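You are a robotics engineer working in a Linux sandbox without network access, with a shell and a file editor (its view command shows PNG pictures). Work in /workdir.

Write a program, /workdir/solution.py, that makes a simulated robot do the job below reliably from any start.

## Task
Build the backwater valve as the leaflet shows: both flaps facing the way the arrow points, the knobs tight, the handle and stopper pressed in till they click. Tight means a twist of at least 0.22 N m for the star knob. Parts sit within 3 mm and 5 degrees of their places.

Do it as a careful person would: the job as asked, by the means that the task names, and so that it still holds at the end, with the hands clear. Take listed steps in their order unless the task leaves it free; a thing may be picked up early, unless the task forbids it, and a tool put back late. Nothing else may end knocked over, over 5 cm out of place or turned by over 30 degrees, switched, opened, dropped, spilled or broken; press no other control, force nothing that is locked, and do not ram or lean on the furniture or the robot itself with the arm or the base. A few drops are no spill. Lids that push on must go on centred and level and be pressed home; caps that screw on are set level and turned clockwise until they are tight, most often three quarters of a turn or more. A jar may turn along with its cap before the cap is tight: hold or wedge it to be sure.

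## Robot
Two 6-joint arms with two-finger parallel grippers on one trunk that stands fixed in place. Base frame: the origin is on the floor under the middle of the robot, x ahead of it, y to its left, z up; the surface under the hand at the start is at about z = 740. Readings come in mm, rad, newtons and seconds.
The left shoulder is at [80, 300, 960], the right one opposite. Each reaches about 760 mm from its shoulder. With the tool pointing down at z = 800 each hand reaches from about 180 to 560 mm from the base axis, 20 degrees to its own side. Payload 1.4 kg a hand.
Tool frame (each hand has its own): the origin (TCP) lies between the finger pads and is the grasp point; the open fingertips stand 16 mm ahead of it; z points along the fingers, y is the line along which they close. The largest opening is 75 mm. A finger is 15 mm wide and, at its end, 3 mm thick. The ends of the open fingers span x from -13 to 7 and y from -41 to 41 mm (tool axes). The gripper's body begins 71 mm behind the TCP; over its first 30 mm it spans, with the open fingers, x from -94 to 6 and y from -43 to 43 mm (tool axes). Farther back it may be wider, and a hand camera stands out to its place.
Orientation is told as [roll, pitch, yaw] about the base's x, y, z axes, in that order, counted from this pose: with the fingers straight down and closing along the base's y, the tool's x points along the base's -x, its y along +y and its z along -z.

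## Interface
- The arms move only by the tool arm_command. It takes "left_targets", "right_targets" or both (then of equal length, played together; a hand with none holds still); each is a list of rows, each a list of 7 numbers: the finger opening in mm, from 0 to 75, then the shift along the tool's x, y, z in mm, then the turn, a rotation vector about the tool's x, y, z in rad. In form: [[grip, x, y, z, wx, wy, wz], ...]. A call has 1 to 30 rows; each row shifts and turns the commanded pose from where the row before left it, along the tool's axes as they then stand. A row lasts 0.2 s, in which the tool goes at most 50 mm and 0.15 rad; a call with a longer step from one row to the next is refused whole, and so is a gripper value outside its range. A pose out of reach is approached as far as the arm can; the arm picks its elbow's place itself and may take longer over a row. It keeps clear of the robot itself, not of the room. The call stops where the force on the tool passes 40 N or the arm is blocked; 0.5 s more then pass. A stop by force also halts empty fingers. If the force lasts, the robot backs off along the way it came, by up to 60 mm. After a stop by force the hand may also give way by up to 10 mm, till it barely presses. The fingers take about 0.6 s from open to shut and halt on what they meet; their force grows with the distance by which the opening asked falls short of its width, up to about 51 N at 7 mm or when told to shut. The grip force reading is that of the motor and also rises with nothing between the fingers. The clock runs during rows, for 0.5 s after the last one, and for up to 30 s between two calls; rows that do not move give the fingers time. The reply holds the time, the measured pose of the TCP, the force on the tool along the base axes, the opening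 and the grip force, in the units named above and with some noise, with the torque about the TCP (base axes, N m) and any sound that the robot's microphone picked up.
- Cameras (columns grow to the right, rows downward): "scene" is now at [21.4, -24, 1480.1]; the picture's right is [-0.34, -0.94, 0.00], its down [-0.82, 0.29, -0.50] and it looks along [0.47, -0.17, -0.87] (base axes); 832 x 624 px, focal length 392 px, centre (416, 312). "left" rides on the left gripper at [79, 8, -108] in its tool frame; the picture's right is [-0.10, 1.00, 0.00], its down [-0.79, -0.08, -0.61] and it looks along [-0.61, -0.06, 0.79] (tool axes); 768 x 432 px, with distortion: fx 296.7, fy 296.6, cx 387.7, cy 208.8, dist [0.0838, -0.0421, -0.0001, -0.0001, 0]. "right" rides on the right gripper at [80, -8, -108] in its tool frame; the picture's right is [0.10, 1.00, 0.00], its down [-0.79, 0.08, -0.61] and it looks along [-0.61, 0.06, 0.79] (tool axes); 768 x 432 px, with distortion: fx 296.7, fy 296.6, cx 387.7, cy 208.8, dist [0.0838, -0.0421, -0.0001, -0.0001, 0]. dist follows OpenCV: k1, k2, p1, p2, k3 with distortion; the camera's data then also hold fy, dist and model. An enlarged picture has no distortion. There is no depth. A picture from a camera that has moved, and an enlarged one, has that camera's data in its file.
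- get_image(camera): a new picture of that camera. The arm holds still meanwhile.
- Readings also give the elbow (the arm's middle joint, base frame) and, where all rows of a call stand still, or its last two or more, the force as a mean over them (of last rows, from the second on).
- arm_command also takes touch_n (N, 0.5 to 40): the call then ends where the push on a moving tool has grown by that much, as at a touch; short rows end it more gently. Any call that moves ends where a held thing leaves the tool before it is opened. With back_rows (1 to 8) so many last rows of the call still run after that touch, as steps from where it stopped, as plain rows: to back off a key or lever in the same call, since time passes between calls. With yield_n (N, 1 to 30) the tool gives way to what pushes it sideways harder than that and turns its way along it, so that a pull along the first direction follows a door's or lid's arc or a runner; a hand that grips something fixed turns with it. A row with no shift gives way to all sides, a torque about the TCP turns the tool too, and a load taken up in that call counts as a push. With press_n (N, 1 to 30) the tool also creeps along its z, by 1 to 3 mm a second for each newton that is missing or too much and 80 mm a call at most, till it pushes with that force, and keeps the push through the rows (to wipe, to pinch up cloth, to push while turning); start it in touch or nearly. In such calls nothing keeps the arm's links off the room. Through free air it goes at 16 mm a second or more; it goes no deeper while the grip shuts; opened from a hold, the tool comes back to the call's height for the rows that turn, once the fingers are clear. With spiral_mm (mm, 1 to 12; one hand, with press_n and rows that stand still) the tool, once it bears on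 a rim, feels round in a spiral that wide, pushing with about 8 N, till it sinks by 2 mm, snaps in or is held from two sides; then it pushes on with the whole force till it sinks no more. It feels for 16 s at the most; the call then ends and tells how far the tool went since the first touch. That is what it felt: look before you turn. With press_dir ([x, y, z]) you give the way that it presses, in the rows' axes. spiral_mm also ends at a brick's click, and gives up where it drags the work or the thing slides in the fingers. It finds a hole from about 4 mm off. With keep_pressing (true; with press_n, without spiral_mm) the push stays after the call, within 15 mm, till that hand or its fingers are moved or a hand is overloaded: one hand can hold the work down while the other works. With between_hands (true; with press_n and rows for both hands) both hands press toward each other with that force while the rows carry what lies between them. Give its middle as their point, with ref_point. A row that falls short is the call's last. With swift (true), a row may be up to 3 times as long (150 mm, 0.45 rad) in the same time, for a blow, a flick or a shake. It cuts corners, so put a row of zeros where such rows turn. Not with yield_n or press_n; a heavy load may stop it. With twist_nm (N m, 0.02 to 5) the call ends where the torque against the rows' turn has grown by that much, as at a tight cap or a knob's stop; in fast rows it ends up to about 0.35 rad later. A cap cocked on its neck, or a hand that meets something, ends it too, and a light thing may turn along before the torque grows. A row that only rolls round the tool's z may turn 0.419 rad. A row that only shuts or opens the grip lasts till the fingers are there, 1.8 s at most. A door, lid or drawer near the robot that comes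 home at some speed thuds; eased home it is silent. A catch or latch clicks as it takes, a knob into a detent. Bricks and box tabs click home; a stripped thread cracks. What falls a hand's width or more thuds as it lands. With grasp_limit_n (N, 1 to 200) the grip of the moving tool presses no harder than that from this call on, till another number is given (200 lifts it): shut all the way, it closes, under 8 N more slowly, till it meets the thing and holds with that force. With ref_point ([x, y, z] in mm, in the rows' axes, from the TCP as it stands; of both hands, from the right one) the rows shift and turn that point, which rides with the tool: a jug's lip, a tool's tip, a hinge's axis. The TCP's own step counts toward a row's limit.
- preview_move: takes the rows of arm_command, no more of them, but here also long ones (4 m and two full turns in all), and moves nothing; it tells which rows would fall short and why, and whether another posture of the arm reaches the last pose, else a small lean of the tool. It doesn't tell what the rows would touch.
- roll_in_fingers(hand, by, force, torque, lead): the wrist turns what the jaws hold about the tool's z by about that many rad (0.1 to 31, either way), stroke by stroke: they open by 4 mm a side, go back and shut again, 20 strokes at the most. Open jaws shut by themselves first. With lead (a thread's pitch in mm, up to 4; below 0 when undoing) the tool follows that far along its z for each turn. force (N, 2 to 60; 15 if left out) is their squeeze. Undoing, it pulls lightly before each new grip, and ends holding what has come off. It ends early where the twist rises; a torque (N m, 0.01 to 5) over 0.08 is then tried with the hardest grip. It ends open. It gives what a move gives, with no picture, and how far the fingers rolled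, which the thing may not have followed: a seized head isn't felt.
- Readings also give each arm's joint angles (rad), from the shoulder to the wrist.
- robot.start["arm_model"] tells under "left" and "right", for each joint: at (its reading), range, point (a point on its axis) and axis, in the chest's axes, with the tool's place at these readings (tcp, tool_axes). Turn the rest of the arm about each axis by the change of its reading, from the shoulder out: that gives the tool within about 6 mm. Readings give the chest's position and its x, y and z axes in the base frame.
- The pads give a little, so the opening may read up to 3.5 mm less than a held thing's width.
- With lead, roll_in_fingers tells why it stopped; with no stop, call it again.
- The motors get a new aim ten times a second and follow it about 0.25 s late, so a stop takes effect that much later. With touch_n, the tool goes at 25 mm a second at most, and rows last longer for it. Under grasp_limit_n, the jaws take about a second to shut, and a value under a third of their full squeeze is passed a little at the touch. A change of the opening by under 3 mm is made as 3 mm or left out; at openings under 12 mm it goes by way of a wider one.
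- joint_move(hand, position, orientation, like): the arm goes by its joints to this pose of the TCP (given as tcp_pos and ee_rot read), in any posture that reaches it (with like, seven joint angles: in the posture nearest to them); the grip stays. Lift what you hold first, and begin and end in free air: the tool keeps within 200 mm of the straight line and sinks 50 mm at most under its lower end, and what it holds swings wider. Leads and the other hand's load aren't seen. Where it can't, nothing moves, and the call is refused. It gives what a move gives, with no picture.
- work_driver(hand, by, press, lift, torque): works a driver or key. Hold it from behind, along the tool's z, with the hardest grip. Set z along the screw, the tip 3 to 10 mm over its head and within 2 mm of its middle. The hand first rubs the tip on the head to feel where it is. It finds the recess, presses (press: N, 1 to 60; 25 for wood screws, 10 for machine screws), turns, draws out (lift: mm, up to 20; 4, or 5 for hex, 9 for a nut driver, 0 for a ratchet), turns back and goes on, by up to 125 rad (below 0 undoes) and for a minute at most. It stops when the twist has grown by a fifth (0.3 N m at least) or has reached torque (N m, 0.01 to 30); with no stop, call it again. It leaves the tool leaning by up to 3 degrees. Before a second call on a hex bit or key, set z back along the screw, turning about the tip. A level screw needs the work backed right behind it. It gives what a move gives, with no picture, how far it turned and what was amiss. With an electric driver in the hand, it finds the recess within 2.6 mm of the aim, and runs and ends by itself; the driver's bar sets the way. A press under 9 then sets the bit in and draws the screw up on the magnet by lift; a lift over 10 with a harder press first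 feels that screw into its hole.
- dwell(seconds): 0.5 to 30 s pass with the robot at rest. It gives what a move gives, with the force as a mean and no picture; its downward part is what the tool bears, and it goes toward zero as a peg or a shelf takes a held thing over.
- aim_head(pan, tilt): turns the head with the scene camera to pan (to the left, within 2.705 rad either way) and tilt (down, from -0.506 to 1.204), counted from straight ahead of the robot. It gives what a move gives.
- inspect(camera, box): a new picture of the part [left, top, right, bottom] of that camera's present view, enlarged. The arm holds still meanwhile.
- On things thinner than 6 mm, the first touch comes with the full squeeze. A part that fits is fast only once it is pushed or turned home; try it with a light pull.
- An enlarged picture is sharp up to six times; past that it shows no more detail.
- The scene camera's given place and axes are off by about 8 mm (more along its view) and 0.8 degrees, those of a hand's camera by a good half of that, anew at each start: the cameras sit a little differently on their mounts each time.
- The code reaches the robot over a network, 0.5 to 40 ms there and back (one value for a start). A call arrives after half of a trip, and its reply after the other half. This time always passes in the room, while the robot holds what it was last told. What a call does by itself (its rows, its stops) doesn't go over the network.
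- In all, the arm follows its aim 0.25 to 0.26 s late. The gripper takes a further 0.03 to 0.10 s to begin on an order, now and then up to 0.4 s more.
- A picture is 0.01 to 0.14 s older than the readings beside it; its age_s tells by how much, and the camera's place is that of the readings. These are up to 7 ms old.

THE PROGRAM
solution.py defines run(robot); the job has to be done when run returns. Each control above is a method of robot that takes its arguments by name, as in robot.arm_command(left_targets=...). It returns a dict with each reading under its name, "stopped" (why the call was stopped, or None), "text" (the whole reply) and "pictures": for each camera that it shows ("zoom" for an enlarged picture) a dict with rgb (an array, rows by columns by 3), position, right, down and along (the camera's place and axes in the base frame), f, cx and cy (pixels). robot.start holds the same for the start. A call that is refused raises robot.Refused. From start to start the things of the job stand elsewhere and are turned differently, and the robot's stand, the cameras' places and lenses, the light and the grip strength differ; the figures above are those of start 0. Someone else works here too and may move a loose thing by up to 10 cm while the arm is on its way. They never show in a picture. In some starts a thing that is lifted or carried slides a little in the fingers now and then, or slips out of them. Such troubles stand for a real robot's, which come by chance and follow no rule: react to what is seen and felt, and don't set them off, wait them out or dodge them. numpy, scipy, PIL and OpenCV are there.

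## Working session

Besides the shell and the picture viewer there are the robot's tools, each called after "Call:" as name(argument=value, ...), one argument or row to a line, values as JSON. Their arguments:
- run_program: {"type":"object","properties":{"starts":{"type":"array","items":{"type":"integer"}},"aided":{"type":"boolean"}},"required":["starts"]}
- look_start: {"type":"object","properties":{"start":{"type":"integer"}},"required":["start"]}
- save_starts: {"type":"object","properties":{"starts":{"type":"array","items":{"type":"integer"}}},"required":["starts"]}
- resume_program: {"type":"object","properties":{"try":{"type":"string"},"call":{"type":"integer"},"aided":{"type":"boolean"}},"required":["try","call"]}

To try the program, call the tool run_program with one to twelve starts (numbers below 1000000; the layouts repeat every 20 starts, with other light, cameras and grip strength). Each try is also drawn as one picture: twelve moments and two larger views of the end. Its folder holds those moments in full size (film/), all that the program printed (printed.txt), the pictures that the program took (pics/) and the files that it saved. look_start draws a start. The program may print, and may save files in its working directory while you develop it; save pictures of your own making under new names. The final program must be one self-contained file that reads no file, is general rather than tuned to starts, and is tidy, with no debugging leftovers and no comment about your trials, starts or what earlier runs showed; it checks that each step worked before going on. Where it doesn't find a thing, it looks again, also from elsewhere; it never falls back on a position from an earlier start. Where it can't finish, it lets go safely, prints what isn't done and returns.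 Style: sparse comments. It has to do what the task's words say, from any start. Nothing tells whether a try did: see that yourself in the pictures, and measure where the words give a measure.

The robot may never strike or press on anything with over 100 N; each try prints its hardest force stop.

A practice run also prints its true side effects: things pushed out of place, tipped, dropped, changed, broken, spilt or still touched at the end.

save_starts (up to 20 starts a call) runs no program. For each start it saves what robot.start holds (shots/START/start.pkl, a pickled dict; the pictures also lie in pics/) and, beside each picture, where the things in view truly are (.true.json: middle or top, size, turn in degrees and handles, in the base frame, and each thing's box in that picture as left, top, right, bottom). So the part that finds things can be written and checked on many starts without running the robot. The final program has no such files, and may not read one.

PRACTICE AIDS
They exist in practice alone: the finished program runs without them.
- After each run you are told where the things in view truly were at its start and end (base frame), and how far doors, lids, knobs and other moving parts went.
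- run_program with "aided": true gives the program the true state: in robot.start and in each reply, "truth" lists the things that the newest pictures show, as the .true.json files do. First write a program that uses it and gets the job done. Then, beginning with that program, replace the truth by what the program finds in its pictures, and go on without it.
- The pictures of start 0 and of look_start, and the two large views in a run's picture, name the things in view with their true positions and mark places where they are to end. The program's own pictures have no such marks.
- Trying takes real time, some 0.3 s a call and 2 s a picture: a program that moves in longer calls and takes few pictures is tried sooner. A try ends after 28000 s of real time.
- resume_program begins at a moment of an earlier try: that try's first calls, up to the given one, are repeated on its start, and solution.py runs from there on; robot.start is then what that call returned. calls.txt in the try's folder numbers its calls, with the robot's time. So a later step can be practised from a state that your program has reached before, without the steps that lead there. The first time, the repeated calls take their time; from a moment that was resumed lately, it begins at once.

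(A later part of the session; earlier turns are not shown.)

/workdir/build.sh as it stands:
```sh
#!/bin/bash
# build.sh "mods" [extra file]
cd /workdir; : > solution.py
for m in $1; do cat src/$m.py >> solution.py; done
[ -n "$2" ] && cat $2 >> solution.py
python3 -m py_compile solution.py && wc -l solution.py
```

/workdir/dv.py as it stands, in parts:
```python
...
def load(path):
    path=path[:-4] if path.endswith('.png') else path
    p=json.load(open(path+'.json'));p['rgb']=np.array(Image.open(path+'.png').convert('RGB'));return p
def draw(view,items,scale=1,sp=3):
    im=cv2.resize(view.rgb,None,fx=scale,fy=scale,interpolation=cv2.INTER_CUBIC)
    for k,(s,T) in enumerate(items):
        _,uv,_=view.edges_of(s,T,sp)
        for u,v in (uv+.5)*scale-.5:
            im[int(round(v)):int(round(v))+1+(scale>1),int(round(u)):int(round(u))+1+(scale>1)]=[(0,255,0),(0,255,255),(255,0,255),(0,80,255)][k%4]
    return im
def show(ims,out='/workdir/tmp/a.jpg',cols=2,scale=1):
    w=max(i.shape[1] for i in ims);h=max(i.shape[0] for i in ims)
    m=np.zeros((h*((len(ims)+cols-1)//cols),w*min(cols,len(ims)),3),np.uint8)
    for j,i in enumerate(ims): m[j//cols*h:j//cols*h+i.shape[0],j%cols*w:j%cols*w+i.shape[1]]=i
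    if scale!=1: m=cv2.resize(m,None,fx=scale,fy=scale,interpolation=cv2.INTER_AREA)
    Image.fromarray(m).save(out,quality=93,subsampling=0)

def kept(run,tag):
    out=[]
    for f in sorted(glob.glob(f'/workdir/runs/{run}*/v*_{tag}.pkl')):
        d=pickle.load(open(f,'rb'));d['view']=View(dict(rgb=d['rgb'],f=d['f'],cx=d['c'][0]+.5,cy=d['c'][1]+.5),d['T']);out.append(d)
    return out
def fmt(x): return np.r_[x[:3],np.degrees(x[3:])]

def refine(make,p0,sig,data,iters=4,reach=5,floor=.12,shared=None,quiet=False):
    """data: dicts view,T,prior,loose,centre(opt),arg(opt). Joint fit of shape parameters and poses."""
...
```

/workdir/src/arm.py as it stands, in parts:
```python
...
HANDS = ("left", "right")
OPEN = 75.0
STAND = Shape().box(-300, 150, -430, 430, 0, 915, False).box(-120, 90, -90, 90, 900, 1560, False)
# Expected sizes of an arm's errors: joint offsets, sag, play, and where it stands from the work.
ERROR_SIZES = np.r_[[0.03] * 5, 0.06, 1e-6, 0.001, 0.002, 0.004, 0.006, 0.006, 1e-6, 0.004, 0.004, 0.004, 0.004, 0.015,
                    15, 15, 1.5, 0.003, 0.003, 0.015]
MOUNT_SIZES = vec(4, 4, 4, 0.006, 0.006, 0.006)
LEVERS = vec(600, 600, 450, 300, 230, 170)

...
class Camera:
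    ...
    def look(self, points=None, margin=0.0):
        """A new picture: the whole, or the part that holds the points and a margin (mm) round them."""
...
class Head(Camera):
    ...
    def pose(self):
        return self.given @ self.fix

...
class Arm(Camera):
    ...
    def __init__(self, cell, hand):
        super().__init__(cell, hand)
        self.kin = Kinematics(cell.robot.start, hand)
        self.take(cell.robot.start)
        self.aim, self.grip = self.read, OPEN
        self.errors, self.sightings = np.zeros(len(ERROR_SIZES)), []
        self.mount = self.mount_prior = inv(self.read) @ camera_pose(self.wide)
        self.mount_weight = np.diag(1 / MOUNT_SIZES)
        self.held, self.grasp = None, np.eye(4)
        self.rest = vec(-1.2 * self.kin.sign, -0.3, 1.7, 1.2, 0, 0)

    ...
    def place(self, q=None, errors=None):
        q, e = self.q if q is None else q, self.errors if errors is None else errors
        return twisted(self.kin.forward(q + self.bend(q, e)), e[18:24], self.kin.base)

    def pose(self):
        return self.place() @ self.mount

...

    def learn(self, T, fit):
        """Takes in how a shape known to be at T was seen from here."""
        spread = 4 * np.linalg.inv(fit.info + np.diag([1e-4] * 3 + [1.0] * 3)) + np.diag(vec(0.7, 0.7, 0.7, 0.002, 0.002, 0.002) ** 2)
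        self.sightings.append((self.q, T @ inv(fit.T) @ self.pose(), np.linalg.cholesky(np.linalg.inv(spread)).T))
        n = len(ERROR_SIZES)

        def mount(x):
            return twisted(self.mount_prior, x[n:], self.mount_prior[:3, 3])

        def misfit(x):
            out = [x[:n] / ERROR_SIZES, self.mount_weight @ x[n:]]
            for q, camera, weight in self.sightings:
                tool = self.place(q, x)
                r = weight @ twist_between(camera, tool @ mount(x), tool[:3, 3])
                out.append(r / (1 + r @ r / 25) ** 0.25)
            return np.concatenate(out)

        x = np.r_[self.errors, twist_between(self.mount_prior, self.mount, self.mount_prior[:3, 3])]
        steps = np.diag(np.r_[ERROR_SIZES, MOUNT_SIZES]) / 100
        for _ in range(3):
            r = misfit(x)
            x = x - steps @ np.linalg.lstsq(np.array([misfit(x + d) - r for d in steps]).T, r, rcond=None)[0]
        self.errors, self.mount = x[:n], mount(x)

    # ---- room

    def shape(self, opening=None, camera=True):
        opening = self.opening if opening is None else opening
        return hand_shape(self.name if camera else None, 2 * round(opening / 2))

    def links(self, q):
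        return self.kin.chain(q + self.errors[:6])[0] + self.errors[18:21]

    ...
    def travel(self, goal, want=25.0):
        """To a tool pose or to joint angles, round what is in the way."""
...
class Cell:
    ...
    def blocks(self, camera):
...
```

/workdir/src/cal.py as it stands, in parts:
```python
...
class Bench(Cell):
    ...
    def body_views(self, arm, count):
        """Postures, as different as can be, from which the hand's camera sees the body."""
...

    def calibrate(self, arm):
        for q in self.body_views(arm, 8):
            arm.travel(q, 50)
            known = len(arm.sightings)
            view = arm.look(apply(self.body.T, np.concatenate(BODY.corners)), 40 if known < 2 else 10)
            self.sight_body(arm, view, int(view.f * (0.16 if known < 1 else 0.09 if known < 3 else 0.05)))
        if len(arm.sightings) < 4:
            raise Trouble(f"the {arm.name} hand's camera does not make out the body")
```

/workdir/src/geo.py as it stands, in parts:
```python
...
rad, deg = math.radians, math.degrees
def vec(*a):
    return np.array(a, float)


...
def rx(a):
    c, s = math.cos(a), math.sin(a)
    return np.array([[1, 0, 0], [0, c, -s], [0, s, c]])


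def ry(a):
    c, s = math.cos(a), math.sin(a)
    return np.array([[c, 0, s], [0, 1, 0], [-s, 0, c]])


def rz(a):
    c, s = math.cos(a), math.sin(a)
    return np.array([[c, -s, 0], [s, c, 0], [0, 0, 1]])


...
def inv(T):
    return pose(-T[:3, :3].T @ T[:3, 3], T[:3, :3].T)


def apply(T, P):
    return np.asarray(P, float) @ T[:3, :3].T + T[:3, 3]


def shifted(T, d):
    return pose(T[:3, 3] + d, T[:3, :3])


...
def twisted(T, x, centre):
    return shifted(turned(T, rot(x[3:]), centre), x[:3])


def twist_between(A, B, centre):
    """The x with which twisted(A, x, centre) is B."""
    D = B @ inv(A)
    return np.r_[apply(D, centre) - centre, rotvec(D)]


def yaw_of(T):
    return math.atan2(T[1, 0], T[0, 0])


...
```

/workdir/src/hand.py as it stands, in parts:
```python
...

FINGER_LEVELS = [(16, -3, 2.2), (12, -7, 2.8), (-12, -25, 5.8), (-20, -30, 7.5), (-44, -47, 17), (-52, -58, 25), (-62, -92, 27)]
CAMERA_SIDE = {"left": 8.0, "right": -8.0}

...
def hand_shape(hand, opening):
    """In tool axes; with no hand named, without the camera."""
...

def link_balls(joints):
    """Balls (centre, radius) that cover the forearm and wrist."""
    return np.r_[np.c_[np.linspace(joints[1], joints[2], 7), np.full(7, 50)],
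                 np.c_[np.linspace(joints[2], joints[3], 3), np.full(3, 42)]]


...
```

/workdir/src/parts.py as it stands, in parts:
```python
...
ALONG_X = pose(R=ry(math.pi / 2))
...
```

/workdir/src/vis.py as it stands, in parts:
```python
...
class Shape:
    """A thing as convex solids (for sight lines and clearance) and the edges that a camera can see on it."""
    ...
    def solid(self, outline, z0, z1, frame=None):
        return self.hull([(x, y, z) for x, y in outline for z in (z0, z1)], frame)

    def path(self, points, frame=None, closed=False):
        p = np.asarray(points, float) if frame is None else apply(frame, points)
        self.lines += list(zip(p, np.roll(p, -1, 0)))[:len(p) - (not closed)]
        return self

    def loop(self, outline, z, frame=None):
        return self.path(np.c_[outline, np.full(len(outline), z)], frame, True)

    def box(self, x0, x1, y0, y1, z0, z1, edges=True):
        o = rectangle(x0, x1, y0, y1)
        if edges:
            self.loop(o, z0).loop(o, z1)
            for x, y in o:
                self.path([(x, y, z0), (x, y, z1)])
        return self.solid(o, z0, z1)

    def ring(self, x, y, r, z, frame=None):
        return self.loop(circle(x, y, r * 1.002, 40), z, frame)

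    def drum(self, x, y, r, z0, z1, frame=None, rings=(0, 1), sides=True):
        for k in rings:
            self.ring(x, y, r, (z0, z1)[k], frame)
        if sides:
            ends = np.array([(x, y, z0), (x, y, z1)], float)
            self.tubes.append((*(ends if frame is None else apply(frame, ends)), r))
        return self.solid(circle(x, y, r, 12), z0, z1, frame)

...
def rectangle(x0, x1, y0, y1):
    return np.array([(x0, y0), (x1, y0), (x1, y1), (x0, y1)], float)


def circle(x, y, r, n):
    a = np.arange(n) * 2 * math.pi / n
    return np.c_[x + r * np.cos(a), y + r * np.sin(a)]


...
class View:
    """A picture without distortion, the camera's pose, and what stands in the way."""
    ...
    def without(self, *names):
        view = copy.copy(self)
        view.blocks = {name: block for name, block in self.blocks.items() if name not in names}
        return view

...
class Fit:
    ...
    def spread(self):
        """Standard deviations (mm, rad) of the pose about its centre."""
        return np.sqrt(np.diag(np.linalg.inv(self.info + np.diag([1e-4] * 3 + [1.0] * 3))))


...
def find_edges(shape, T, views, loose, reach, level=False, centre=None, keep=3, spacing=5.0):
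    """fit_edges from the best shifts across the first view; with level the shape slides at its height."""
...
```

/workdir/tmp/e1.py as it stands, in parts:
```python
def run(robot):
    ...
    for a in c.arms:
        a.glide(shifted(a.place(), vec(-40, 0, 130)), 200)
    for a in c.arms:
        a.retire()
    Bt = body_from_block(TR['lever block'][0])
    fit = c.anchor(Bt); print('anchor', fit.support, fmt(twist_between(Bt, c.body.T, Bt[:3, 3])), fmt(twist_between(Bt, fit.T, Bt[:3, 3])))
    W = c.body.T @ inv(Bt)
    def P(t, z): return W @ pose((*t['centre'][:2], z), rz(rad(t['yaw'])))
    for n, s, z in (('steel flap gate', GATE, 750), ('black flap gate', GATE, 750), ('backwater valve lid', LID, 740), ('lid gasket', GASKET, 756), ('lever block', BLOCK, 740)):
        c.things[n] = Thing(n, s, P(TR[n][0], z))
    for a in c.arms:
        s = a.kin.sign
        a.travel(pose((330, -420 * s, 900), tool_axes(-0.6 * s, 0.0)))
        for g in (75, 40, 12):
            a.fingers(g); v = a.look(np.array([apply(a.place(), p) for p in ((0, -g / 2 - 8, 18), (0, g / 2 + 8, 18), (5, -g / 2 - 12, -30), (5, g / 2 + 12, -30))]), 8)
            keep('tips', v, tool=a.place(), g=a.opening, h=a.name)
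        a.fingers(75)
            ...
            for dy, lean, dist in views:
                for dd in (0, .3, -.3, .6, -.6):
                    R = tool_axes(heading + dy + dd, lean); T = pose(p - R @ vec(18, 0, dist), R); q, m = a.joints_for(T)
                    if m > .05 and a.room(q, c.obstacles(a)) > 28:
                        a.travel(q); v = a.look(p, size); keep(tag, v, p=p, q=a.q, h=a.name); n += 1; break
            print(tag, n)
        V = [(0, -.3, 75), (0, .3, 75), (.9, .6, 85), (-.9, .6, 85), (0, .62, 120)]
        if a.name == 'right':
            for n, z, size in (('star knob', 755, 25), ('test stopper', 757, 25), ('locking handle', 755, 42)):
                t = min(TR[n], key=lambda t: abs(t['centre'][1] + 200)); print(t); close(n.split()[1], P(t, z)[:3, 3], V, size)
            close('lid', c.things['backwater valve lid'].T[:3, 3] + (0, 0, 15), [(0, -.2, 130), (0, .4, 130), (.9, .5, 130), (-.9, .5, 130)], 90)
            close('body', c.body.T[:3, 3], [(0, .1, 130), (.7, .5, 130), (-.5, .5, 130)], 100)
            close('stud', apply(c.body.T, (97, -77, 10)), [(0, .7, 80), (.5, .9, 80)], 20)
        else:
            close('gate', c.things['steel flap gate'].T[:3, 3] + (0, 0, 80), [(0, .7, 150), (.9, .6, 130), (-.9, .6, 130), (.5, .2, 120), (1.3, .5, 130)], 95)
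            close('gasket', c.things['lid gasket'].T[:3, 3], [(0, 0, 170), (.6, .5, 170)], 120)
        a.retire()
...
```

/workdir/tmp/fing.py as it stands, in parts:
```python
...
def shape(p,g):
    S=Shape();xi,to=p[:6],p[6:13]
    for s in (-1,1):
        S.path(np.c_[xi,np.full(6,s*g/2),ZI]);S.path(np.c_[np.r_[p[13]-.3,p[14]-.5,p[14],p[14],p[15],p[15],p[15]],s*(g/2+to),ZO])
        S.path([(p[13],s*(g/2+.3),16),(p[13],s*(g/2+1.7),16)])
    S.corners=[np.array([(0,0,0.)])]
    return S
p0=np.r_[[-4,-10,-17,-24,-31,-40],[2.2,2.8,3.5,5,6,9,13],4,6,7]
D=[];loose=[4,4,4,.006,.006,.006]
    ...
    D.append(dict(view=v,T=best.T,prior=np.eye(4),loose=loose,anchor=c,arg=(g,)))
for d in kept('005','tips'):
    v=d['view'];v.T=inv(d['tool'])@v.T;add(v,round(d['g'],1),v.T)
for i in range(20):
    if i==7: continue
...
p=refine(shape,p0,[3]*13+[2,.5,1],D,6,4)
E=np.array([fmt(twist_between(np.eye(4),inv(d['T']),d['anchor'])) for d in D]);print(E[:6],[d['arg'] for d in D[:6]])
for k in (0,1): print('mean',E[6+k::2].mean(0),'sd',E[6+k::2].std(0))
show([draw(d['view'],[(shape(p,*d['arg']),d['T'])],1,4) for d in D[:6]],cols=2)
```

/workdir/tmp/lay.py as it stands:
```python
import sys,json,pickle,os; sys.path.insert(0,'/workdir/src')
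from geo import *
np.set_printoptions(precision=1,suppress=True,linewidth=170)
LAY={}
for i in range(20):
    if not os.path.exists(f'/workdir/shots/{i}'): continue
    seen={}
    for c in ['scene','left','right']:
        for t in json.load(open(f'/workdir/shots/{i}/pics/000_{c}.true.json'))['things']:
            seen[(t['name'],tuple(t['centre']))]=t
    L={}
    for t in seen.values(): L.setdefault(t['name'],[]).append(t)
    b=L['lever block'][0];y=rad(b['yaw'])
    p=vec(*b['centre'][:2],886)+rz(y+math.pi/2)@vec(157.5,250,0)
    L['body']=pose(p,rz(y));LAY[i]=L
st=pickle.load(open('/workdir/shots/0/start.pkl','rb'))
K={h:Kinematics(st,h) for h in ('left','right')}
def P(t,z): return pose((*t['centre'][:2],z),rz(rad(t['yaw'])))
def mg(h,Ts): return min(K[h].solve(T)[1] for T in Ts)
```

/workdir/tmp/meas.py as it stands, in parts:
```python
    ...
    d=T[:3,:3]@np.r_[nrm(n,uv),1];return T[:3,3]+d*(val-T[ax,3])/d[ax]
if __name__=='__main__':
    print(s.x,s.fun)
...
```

View /workdir/tmp/a.jpg

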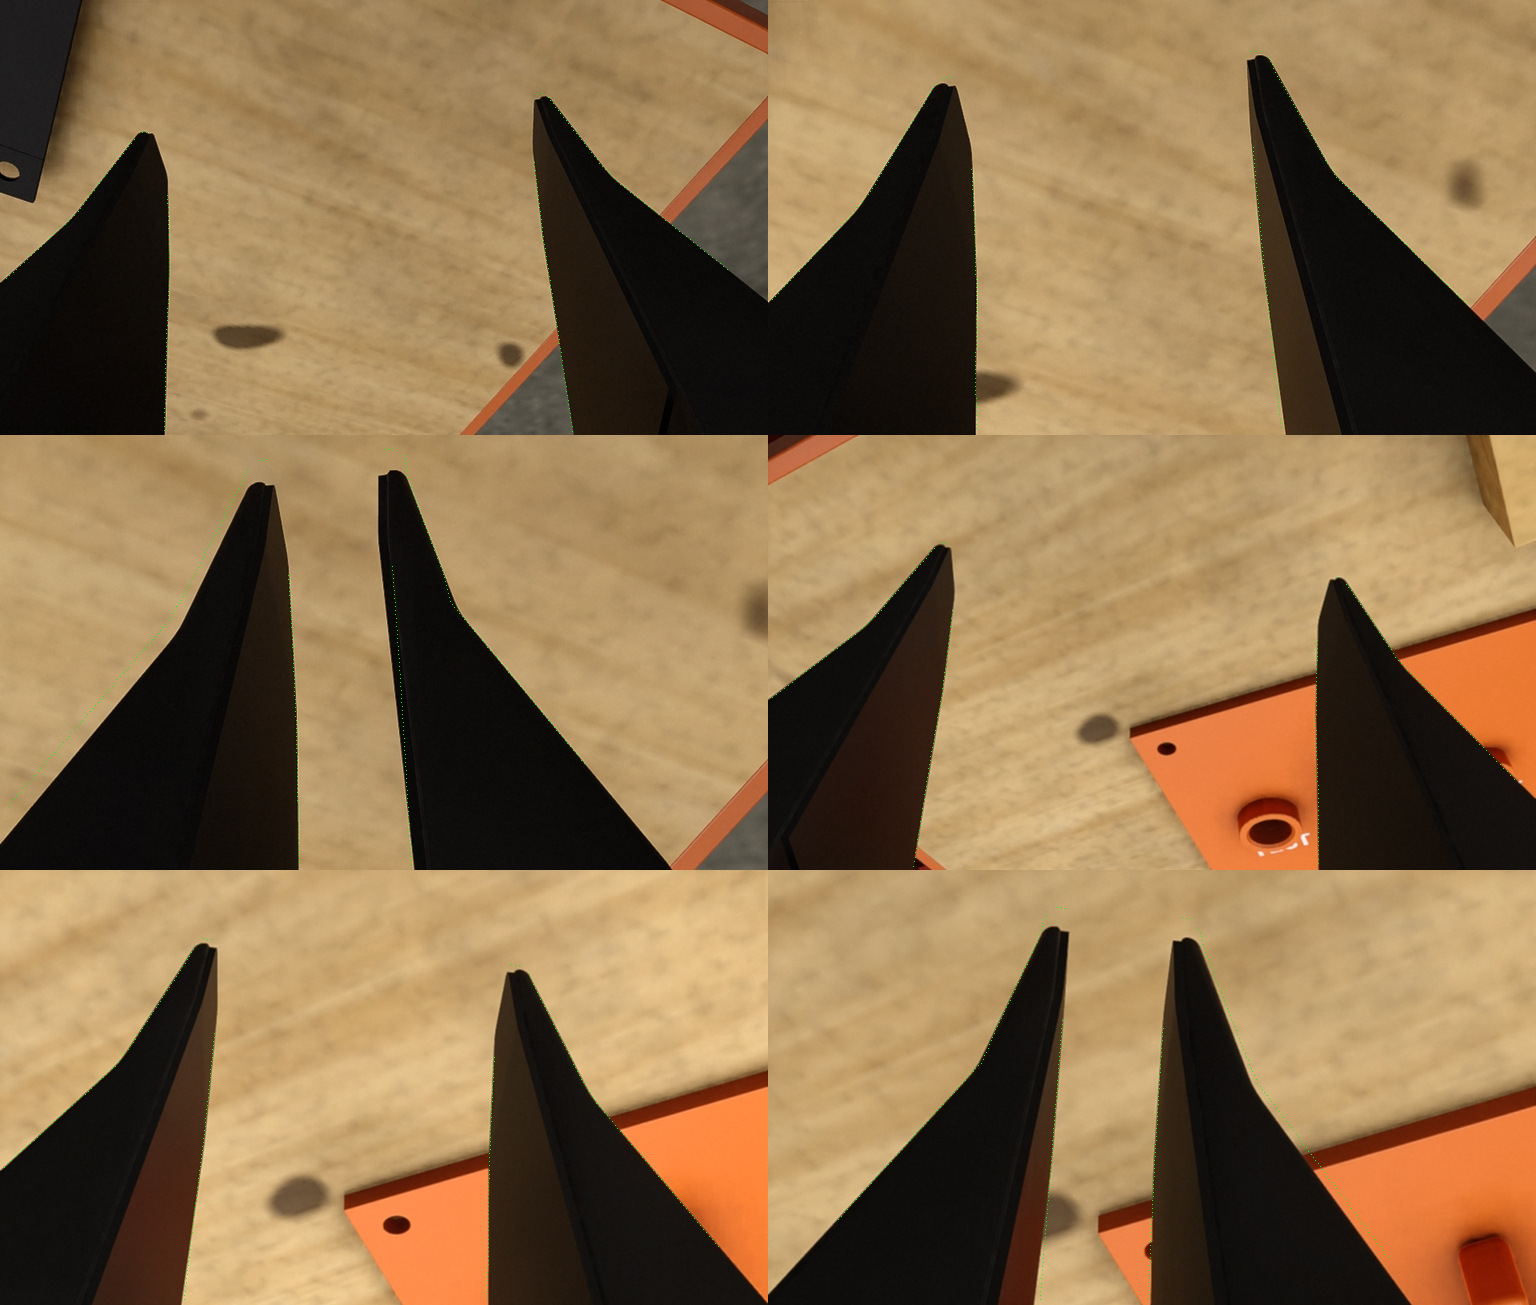

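```bash
cd /workdir && python3 - <<'E'
s=open('tmp/fing.py').read()
s=s.replace("S.path([(p[13],s*(g/2+.3),16),(p[13],s*(g/2+1.7),16)])","S.path([(p[13],s*g/2,15.5),(p[0],s*g/2,14)])\n        for _ in range(8): S.path([(p[13],s*(g/2+.6),16),(p[13],s*(g/2+2.0),16)])")
s=s.replace("for d in kept('005','tips'):\n","for d in kept('005','tips'):\n    if d['g']<20: continue\n").replace("6+k","4+k").replace("E[:6],[d['arg'] for d in D[:6]]","E[:4]").replace("[-4,-10,-17,-24,-31,-40]","[-8,-14,-20,-26,-32,-41]")
s=s.replace("for d in D[:6]],cols=2)","[40:240] for d in D[:4]],cols=2)")
s+="\nprint([apply(d['T'],(0,0,0)) for d in D[:4]])"
open('tmp/fing.py','w').write(s)
E
python3 tmp/fing.py
```

```text
mad 0.22 support [0.93 0.85 0.95 0.89 0.97 0.9  0.96 0.95 0.9  0.92 0.92 0.94] 
 p [ -7.11 -12.39 -19.3  -24.97 -31.54 -40.38   3.32   3.39   4.46   6.19   6.16   9.91  14.84   3.91   5.76   7.81] 
 sd [0.43 0.39 0.37 0.37 0.37 0.4  0.08 0.08 0.08 0.08 0.14 0.15 0.16 0.35 0.35 0.36]
[[-2.2   4.72 -0.73 -0.74 -0.09 -0.05]
 [-3.96  4.29 -1.49 -0.9   0.6  -0.12]
 [ 0.93  4.2  -1.03  0.18  0.26  0.09]
 [-0.91  4.33 -1.85  0.26  0.96  0.05]]
mean [ 0.62  0.61 -1.83 -0.09 -0.05  0.04] sd [3.85 2.76 3.89 0.23 0.22 0.17]
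mean [-0.65 -0.16 -0.99  0.09 -0.05 -0.09] sd [3.27 2.32 4.25 0.19 0.17 0.16]
[array([ 2.39, -6.18,  0.69]), array([ 2.86, -6.17,  0.49]), array([-1.42, -3.74,  0.64]), array([-0.92, -3.77,  0.49])]
```

```bash
cd /workdir && python3 - <<'E'
s=open('src/hand.py').read()
s=s.replace("FINGER_LEVELS = [(16, -3, 2.2), (12, -7, 2.8), (-12, -25, 5.8), (-20, -30, 7.5), (-44, -47, 17), (-52, -58, 25), (-62, -92, 27)]",
"FINGER_LEVELS = [(16, -5, 2.8), (13, -9, 3.2), (-17, -30, 6.3), (-34, -41, 13.2), (-46, -50, 19), (-52, -60, 25), (-62, -92, 27)]")
s=s.replace('''def link_balls''','''def finger_outline():
    """The open fingers' edges as the hand's own camera sees them."""
    s, half = Shape(), OPEN / 2
    for side in (-1, 1):
        inner = [(4.2, 15.5), (-7.5, 14), (-12.8, 8), (-19.5, 0), (-25.2, -10), (-31.8, -20), (-40.6, -34)]
        outer = [(3.9, 3.1, 15), (5.4, 3.3, 8), (5.9, 4.4, 0), (5.9, 6.1, -10), (7.9, 6.2, -17), (7.9, 10, -26), (7.9, 14.9, -38)]
        s.path([(x, side * half, z) for x, z in inner]).path([(x, side * (half + y), z) for x, y, z in outer])
        for _ in range(8):
            s.path([(4.2, side * (half + 0.6), 16), (4.2, side * (half + 2), 16)])
    s.corners.append(np.reshape(s.lines, (-1, 3)))
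    return s


def link_balls''')
s=s.replace('CAMERA_SIDE =','OPEN = 75.0\nTIPS = vec(0, 0, 12)\nCAMERA_SIDE =')
open('src/hand.py','w').write(s)
s=open('src/arm.py').read()
s=s.replace("OPEN = 75.0\n","").replace("MOUNT_SIZES = vec(4, 4, 4, 0.006, 0.006, 0.006)\n","")
s=s.replace("        self.mount_weight = np.diag(1 / MOUNT_SIZES)\n","        self.mount_sizes = vec(4, 4, 4, 0.007, 0.007, 0.007)\n")
a=s.index("    def learn(");b=s.index("    # ---- room")
s=s[:a]+'''    def learn(self, T, fit):
        """Takes in how a thing known to be at T was seen from here; the fit turns about the tool."""
        slop = np.diag(vec(0.7, 0.7, 0.7, 0.002, 0.002, 0.002) ** 2)
        weight = np.linalg.cholesky(np.linalg.inv(4 * fit.spread() + slop)).T
        self.sightings.append((self.q, T @ inv(fit.T) @ self.pose(), weight))
        sizes = np.r_[ERROR_SIZES, self.mount_sizes]

        def misfit(x):
            out, mount = [x / sizes], twisted(self.mount_prior, x[-6:], TIPS)
            for q, camera, weight in self.sightings:
                tool = self.place(q, x)
                r = weight @ twist_between(camera, tool @ mount, tool[:3, 3])
                out.append(r / (1 + r @ r / 25) ** 0.25)
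            return np.concatenate(out)

        x, steps = np.r_[self.errors, twist_between(self.mount_prior, self.mount, TIPS)], np.diag(sizes / 100)
        for _ in range(3):
            r = misfit(x)
            x = x - steps @ np.linalg.lstsq(np.array([misfit(x + d) - r for d in steps]).T, r, rcond=None)[0]
        self.errors, self.mount = x[:-6], twisted(self.mount_prior, x[-6:], TIPS)

'''+s[b:]
open('src/arm.py','w').write(s)
s=open('src/vis.py').read()
s=s.replace('''        """Standard deviations (mm, rad) of the pose about its centre."""
        return np.sqrt(np.diag(np.linalg.inv(self.info + np.diag([1e-4] * 3 + [1.0] * 3))))''','''        """Covariance (mm, rad) of the pose about its centre."""
        return np.linalg.inv(self.info + np.diag([1e-4] * 3 + [1.0] * 3))''')
open('src/vis.py','w').write(s)
s=open('src/cal.py').read()
s=s.replace('''    def calibrate(self, arm):
        for q in self.body_views(arm, 8):
            arm.travel(q, 50)
            known = len(arm.sightings)
''','''    def sight_fingers(self, arm, view):
        """Corrects the camera's place on the hand by how the open fingers show; tells whether they did."""
        view = view.without(*view.blocks)
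        view.T = arm.mount
        fit = find_edges(finger_outline(), np.eye(4), [view], [4, 4, 4, 0.002, 0.002, 0.002], int(0.075 * view.f), spacing=3)
        if fit.support > 0.7:
            arm.mount = arm.mount_prior = shifted(arm.mount, TIPS - apply(fit.T, TIPS))
            arm.mount_sizes[:3] = 0.5
        return fit.support > 0.7

    def calibrate(self, arm):
        fingers = False
        for q in self.body_views(arm, 8):
            arm.travel(q, 50)
            fingers = fingers or self.sight_fingers(arm, arm.look(apply(arm.place(), finger_outline().corners[0]), 6))
            known = len(arm.sightings)
''')
open('src/cal.py','w').write(s)
E
cat > tmp/cal3.py <<'E'
import os;os.environ['MODS']='geo vis parts hand arm cal'
exec(open('/workdir/dv.py').read())
class R: start=pickle.load(open('/workdir/shots/2/start.pkl','rb'))
c=Bench(R)
for a in c.arms:
    d=[d for d in kept('005','tips') if d['h']==a.name][0];print(c.sight_fingers(a,d['view']),a.mount[:3,3])
    for d in [d for d in kept('005','cal') if d['h']==a.name]:
        a.q=d['q'];C=d['B']@inv(d['fitT'])@d['T'];Tf=a.pose()@inv(C)@d['B']
        print('   pred err',fmt(twist_between(d['B'],Tf,a.place()[:3,3])),fmt(np.sqrt(np.diag(Fit(0,info=d['info']).spread()))))
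        a.learn(d['B'],Fit(Tf,info=d['info']))
    print(np.degrees(a.errors[:18]).reshape(3,6),fmt(a.errors[18:]),fmt(twist_between(a.mount_prior,a.mount,TIPS)))
    print(np.array([fmt(twist_between(C,a.place(q)@a.mount,a.place(q)[:3,3])) for q,C,w in a.sightings]))
B=d['B']
def fixed(tag):
    out=kept('005',tag)
    for d in out:
        a=c.arms[d['h']=='right'];a.q=d['q'];d['view'].T=a.pose();d['view'].blocks={'h':(a.shape(75,False),a.place(),1.5)}
    return out
pickle.dump((B,{t:[{k:v for k,v in d.items() if k!='view'}|dict(T=d['view'].T,tool=d['view'].blocks['h'][1]) for d in fixed(t)] for t in 'knob stopper handle lid body stud gate gasket cal'.split()}),open('/workdir/tmp/c5.pkl','wb'))
E
python3 tmp/cal3.py
```

```text
True [  77.28   13.83 -107.87]
   pred err [ 4.3  -2.04  6.43 -2.34  1.25  2.65] [0.15 0.12 0.25 0.06 0.06 0.05]
   pred err [ 0.28  1.71 -6.19  1.14 -0.94 -2.18] [0.28 0.2  0.22 0.04 0.06 0.05]
   pred err [ 0.94 -0.98  3.41 -0.43  0.46  0.66] [0.25 0.09 0.13 0.05 0.08 0.06]
   pred err [-1.53 -2.01 -1.21 -0.19  0.14 -0.22] [0.28 0.21 0.38 0.07 0.09 0.05]
   pred err [-0.71  1.57  0.98 -0.23  0.25  0.38] [0.2  0.23 0.33 0.06 0.04 0.04]
   pred err [ 1.63 -0.8   0.01 -0.04 -0.01  0.01] [0.09 0.31 0.14 0.08 0.04 0.05]
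   pred err [-1.47  1.78 -3.41 -0.29 -1.1   0.06] [0.12 0.31 0.24 0.11 0.04 0.04]
   pred err [ 0.19  0.29  1.75 -0.01  0.34  0.34] [0.22 0.35 0.24 0.07 0.03 0.06]
[[ 1.    0.13  0.34 -0.34  0.6   4.04]
 [ 0.    0.03 -0.01 -0.05  0.06 -0.  ]
 [ 0.   -0.05 -0.04 -0.03 -0.12 -0.07]] [-7.18 -3.79 -1.22  0.14 -0.12 -0.34] [ 0.73 -0.09  0.01 -0.29  0.15 -0.03]
[[ 0.37  0.04  1.21  0.24  0.27  0.21]
 [-0.18 -0.02 -0.47 -0.11  0.07  0.  ]
 [ 0.14 -0.74  0.66  0.12 -0.1  -0.28]
 [-0.54 -0.6  -0.75  0.04 -0.16 -0.19]
 [-0.09  1.35  0.62 -0.16  0.2   0.22]
 [ 0.52 -0.74  0.14  0.1   0.15  0.01]
 [-1.28  1.17 -2.78 -0.29 -0.86 -0.06]
 [-0.26  0.13  1.13  0.01  0.17  0.23]]
True [  81.13   -4.23 -108.16]
   pred err [ 2.13 -0.09  0.9  -0.23  1.7  -2.82] [0.22 0.18 0.29 0.06 0.07 0.04]
   pred err [-3.28  4.86  3.88 -0.62 -0.14  1.26] [0.16 0.39 0.24 0.1  0.04 0.07]
   pred err [-1.76 -2.77 -1.81  0.26  0.75  0.04] [0.16 0.15 0.24 0.06 0.04 0.04]
   pred err [-0.4  -0.37 -0.04  0.05 -0.4  -0.03] [0.18 0.16 0.25 0.05 0.06 0.04]
   pred err [-1.02  1.33  0.53 -0.06  0.26  0.22] [0.43 0.16 0.29 0.06 0.09 0.05]
   pred err [-0.35 -0.31  0.24 -0.07  0.21 -0.13] [0.21 0.32 0.19 0.06 0.04 0.07]
   pred err [ 1.35 -1.88 -0.33 -0.07  0.21 -0.2 ] [0.13 0.37 0.15 0.06 0.03 0.06]
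   pred err [ 0.8  -2.37  1.51  0.45  0.05  0.22] [0.16 0.34 0.23 0.07 0.03 0.05]
[[ 0.54  0.19  0.   -1.7  -1.27 -2.32]
 [-0.    0.    0.03  0.03 -0.02  0.  ]
 [ 0.   -0.03 -0.03 -0.05  0.08  0.3 ]] [-6.3  -4.75 -2.05 -0.05 -0.19 -0.28] [ 1.12 -0.06  0.12  0.09  0.18 -0.07]
[[ 0.49  0.34 -0.38  0.05  0.03  0.1 ]
 [-0.38  2.82  0.86 -0.34  0.04 -0.27]
 [-0.58 -0.43  0.95  0.02  0.16 -0.06]
 [ 0.13 -0.44 -0.36 -0.05 -0.21 -0.05]
 [-0.23  0.89  0.37 -0.13  0.09  0.15]
 [-0.82  0.42  0.42 -0.1  -0.01 -0.06]
 [ 0.65 -0.78 -0.28 -0.09  0.11 -0.16]
 [ 0.3  -1.76  0.93  0.35  0.03  0.18]]
```

```bash
cd /workdir; cat > tmp/t.py <<'E'
exec(open('/workdir/dv.py').read())
show([d['rgb'] for t in ('gate','body','lid') for d in kept('005',t)],cols=3,scale=.8)
E
python3 tmp/t.py
```

```text
(no output)
```

View /workdir/tmp/a.jpg

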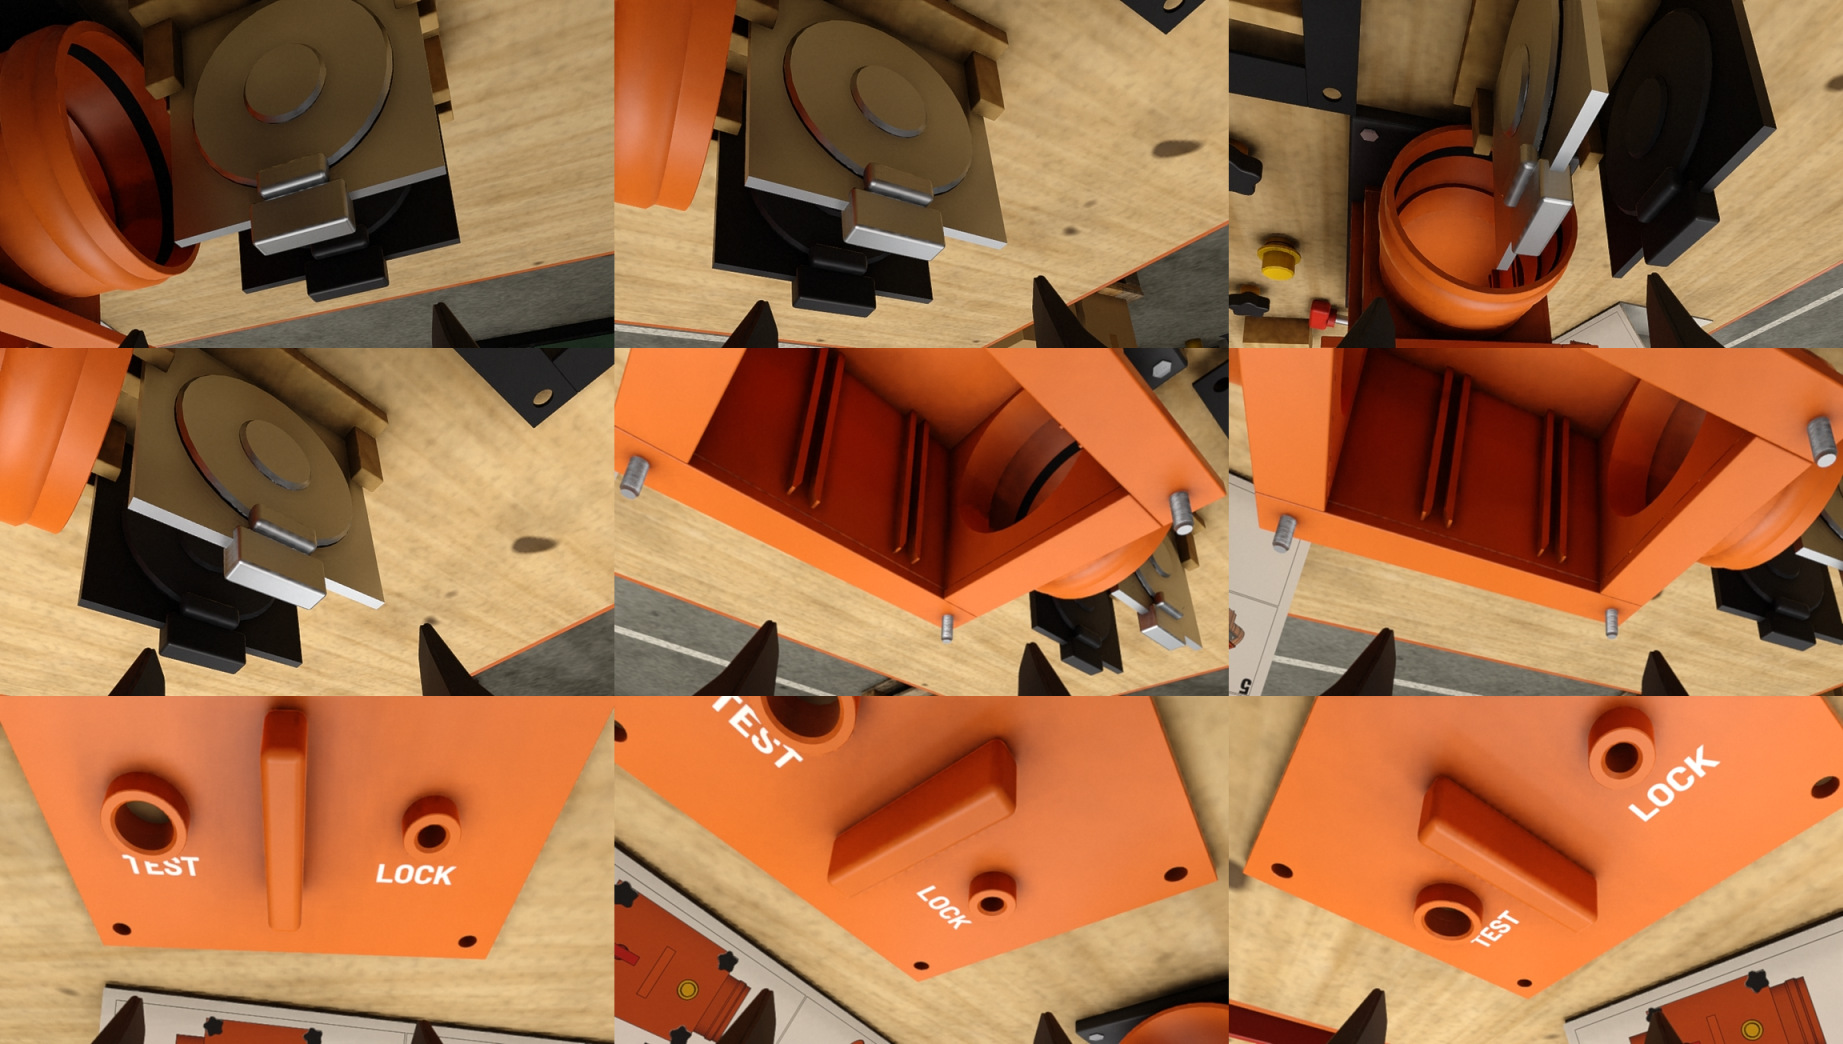

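```bash
cd /workdir && cat > tmp/fitp.py <<'E'
exec(open('/workdir/dv.py').read());exec(open('/workdir/tmp/lay.py').read().replace('from geo import *',''))
np.set_printoptions(precision=2)
B,C5=pickle.load(open('/workdir/tmp/c5.pkl','rb'));L=LAY[2];W=B@inv(L['body'])
def views(tag):
    out=[]
    for d in C5[tag]:
        v=View(dict(rgb=d['rgb'],f=d['f'],cx=d['c'][0]+.5,cy=d['c'][1]+.5),d['T']);v.blocks={'h':(hand_shape(None,75),d['tool'],1.5)};out.append(v)
    return out
def go(make,p0,sig,vs,T,loose=[2,2,1,.005,.005,.02],yaws=(0,),floor=.12):
    D=[];S=make(np.array(p0,float))
    for v in vs:
        f=max((find_edges(S,T@pose(R=rz(y)),[v],[6,6,3,.01,.01,.08],int(v.f*.05)) for y in yaws),key=lambda f:f.support)
        D.append(dict(view=v,T=f.T,prior=f.T,loose=[6,6,6,.02,.02,.05]))
    for k in range(3):
        Tm=D[0]['T'];x=np.mean([twist_between(Tm,d['T'],Tm[:3,3]) for d in D],0);Tm=twisted(Tm,x,Tm[:3,3])
        if abs(T[2,2])>.99999: Tm=pose((*Tm[:2,3],Tm[2,3]),rz(yaw_of(Tm)))
        for d in D: d['prior']=Tm;d['loose']=loose
        p=refine(make,p0 if k==0 else p,sig,D,3,5,floor,quiet=k<2)
    print('  pose',fmt(twist_between(T,Tm,T[:3,3])),'scatter',np.array([fmt(twist_between(Tm,d['T'],Tm[:3,3])) for d in D]).std(0))
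    return [draw(d['view'],[(make(p),d['T'])],1,4) for d in D]
def knob(p):
    r0,a,z0,hub,rho,zt=p;t=np.arange(60)*math.pi/30;r=r0+a*np.cos(5*t);o=np.c_[r*np.cos(t),r*np.sin(t)]
    s=Shape().loop(o*(1-.4/17),zt).loop(o*(1-.3/17),z0).drum(0,0,hub,0,z0,rings=(0,)).solid(circle(0,0,r0-a,10),z0,zt)
    for k in range(5): s.drum(r0+a-rho,0,rho,z0+1,zt-1,pose(R=rz(k*2*math.pi/5)),())
    return s
def stopper(p):
    rp,z0,z1,rg,zt,rt=p
    return Shape().drum(0,0,rp,0,z0,rings=(0,)).drum(0,0,17.5,z0,z1).drum(0,0,rg,z1,zt,rings=(1,)).ring(0,0,rt,32)
def handle(p):
    rs,z0,z1,w,e=p
    s=Shape().drum(0,0,rs,0,z0,rings=(0,)).drum(0,0,11,z0,z1).box(-28+e,28-e,-w+e,w-e,z1+e,58-e)
    return s
def lid(p):
    tx,tr,ti,th,lx,lr,li,lh,hx,hy,hr,t,bx,bw,bl=p
    s=Shape().box(-112,112,-92,92,0,t).box(bx-bw,bx+bw,-bl,bl,t,35)
    for x,y in rectangle(-hx,hx,-hy,hy): s.ring(x,y,hr,t)
    s.drum(tx,0,tr,t,th).ring(tx,0,ti,th)
    return s.drum(lx,0,lr,t,lh).ring(lx,0,li,lh)
def gate(p):
    h,tw,tl,t0,dz,dr,d1,br,b1,t=p
    s=Shape().box(-t,t,-62,62,0,h).box(-tw,tw,-tl,tl,t0,129.6)
    return s.drum(-dz,0,dr,3,d1,ALONG_X,(1,),False).drum(-dz,0,br,d1,b1,ALONG_X,(1,),False)
if __name__=='__main__':
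    ims=[]
    print('knob');ims+=go(knob,[17,2,12,9,5,25.6],[2,1,2,1,2,.1],views('knob'),W@P(L['star knob'][2],740),yaws=np.radians([0,12,24,36,48,60]))
    print('stopper');ims+=go(stopper,[12.5,12,15,12,30.5,11],[1,2,2,1,1,1],views('stopper'),W@P(L['test stopper'][0],740),[2,2,1,.005,.005,1e-4])
    t=L['locking handle'][0];print(t)
    R=rz(rad(t['yaw']))@rx(rad(98));T=W@pose(vec(*t['centre'])-R@vec(0,0,29),R)
    print('handle');ims+=go(handle,[5.5,32,40,8,.8],[1,3,3,1,.5],views('handle'),T,[2,2,1,.02,.02,.02])
    print('lid');ims+=go(lid,[-64,18.5,13,18,57.5,12.5,6,18,97,77,5.5,6,0,6.5,44],[2]*15,views('lid'),W@P(L['backwater valve lid'][0],740),floor=.06)
    print('gate');ims+=go(gate,[118,6.2,21.7,108,58,48,7,18,10,3],[2]*10,views('gate'),W@P(L['steel flap gate'][0],750)@pose(R=ry(.001)),[2,2,1,.005,.02,.02])[:2]
    show(ims,cols=3,scale=.8)
E
python3 tmp/fitp.py
```

```text
knob
mad 1.17 support [0.17 0.28 0.33] 
 p [16.91  1.87 11.07  9.31  5.33 24.93] 
 sd [0.05 0.03 0.06 0.05 0.12 0.07]
  pose [ 3.7  -0.53 -6.67  0.    0.   13.13] scatter [1.34 1.72 0.46 0.04 0.21 1.62]
stopper
mad 1.03 support [0.63 0.63] 
 p [11.89 11.52 14.1  12.94 30.52 11.38] 
 sd [0.03 0.04 0.03 0.02 0.02 0.02]
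  pose [ 3.49 -0.09 -4.01  0.    0.   -1.23] scatter [0.31 0.63 0.01 0.42 0.28 0.  ]
{'name': 'locking handle', 'centre': [481.0, -221.0, 752.0], 'size': [56.0, 22.0, 58.0], 'yaw': -95.0, 'tilt': 98, 'foot_top_z': [737.0, 767.0], 'box': [425, 161, 486, 220]}
handle
mad 0.65 support [0.5  0.72] 
 p [ 5.38 31.08 38.87  8.63  1.29] 
 sd [0.03 0.06 0.07 0.05 0.04]
  pose [ 3.43  1.13 -6.09  1.76  1.54  1.47] scatter [2.26 1.97 3.01 0.08 0.75 0.59]
lid
mad 0.32 support [0.78 0.73 0.77] 
 p [-64.11  17.64  12.08  19.63  58.18  11.59   5.73  19.63  97.26  77.24   4.75   8.57  -3.2    6.68  43.79] 
 sd [0.07 0.04 0.05 0.09 0.07 0.04 0.06 0.1  0.08 0.09 0.06 0.08 0.07 0.03 0.06]
  pose [ 3.   -2.52 -4.21  0.    0.   -0.15] scatter [0.18 0.24 0.49 0.16 0.08 0.1 ]
gate
mad 0.86 support [0.59 0.55 0.68 0.63] 
 p [117.13   6.77  21.39 108.05  59.09  47.44   7.84  18.96  10.71   3.1 ] 
 sd [0.07 0.05 0.05 0.11 0.1  0.04 0.07 0.06 0.09 0.03]
  pose [ 7.43  1.54 -4.11 -0.    0.06 -0.63] scatter [0.24 0.85 0.41 0.47 0.65 1.15]
```

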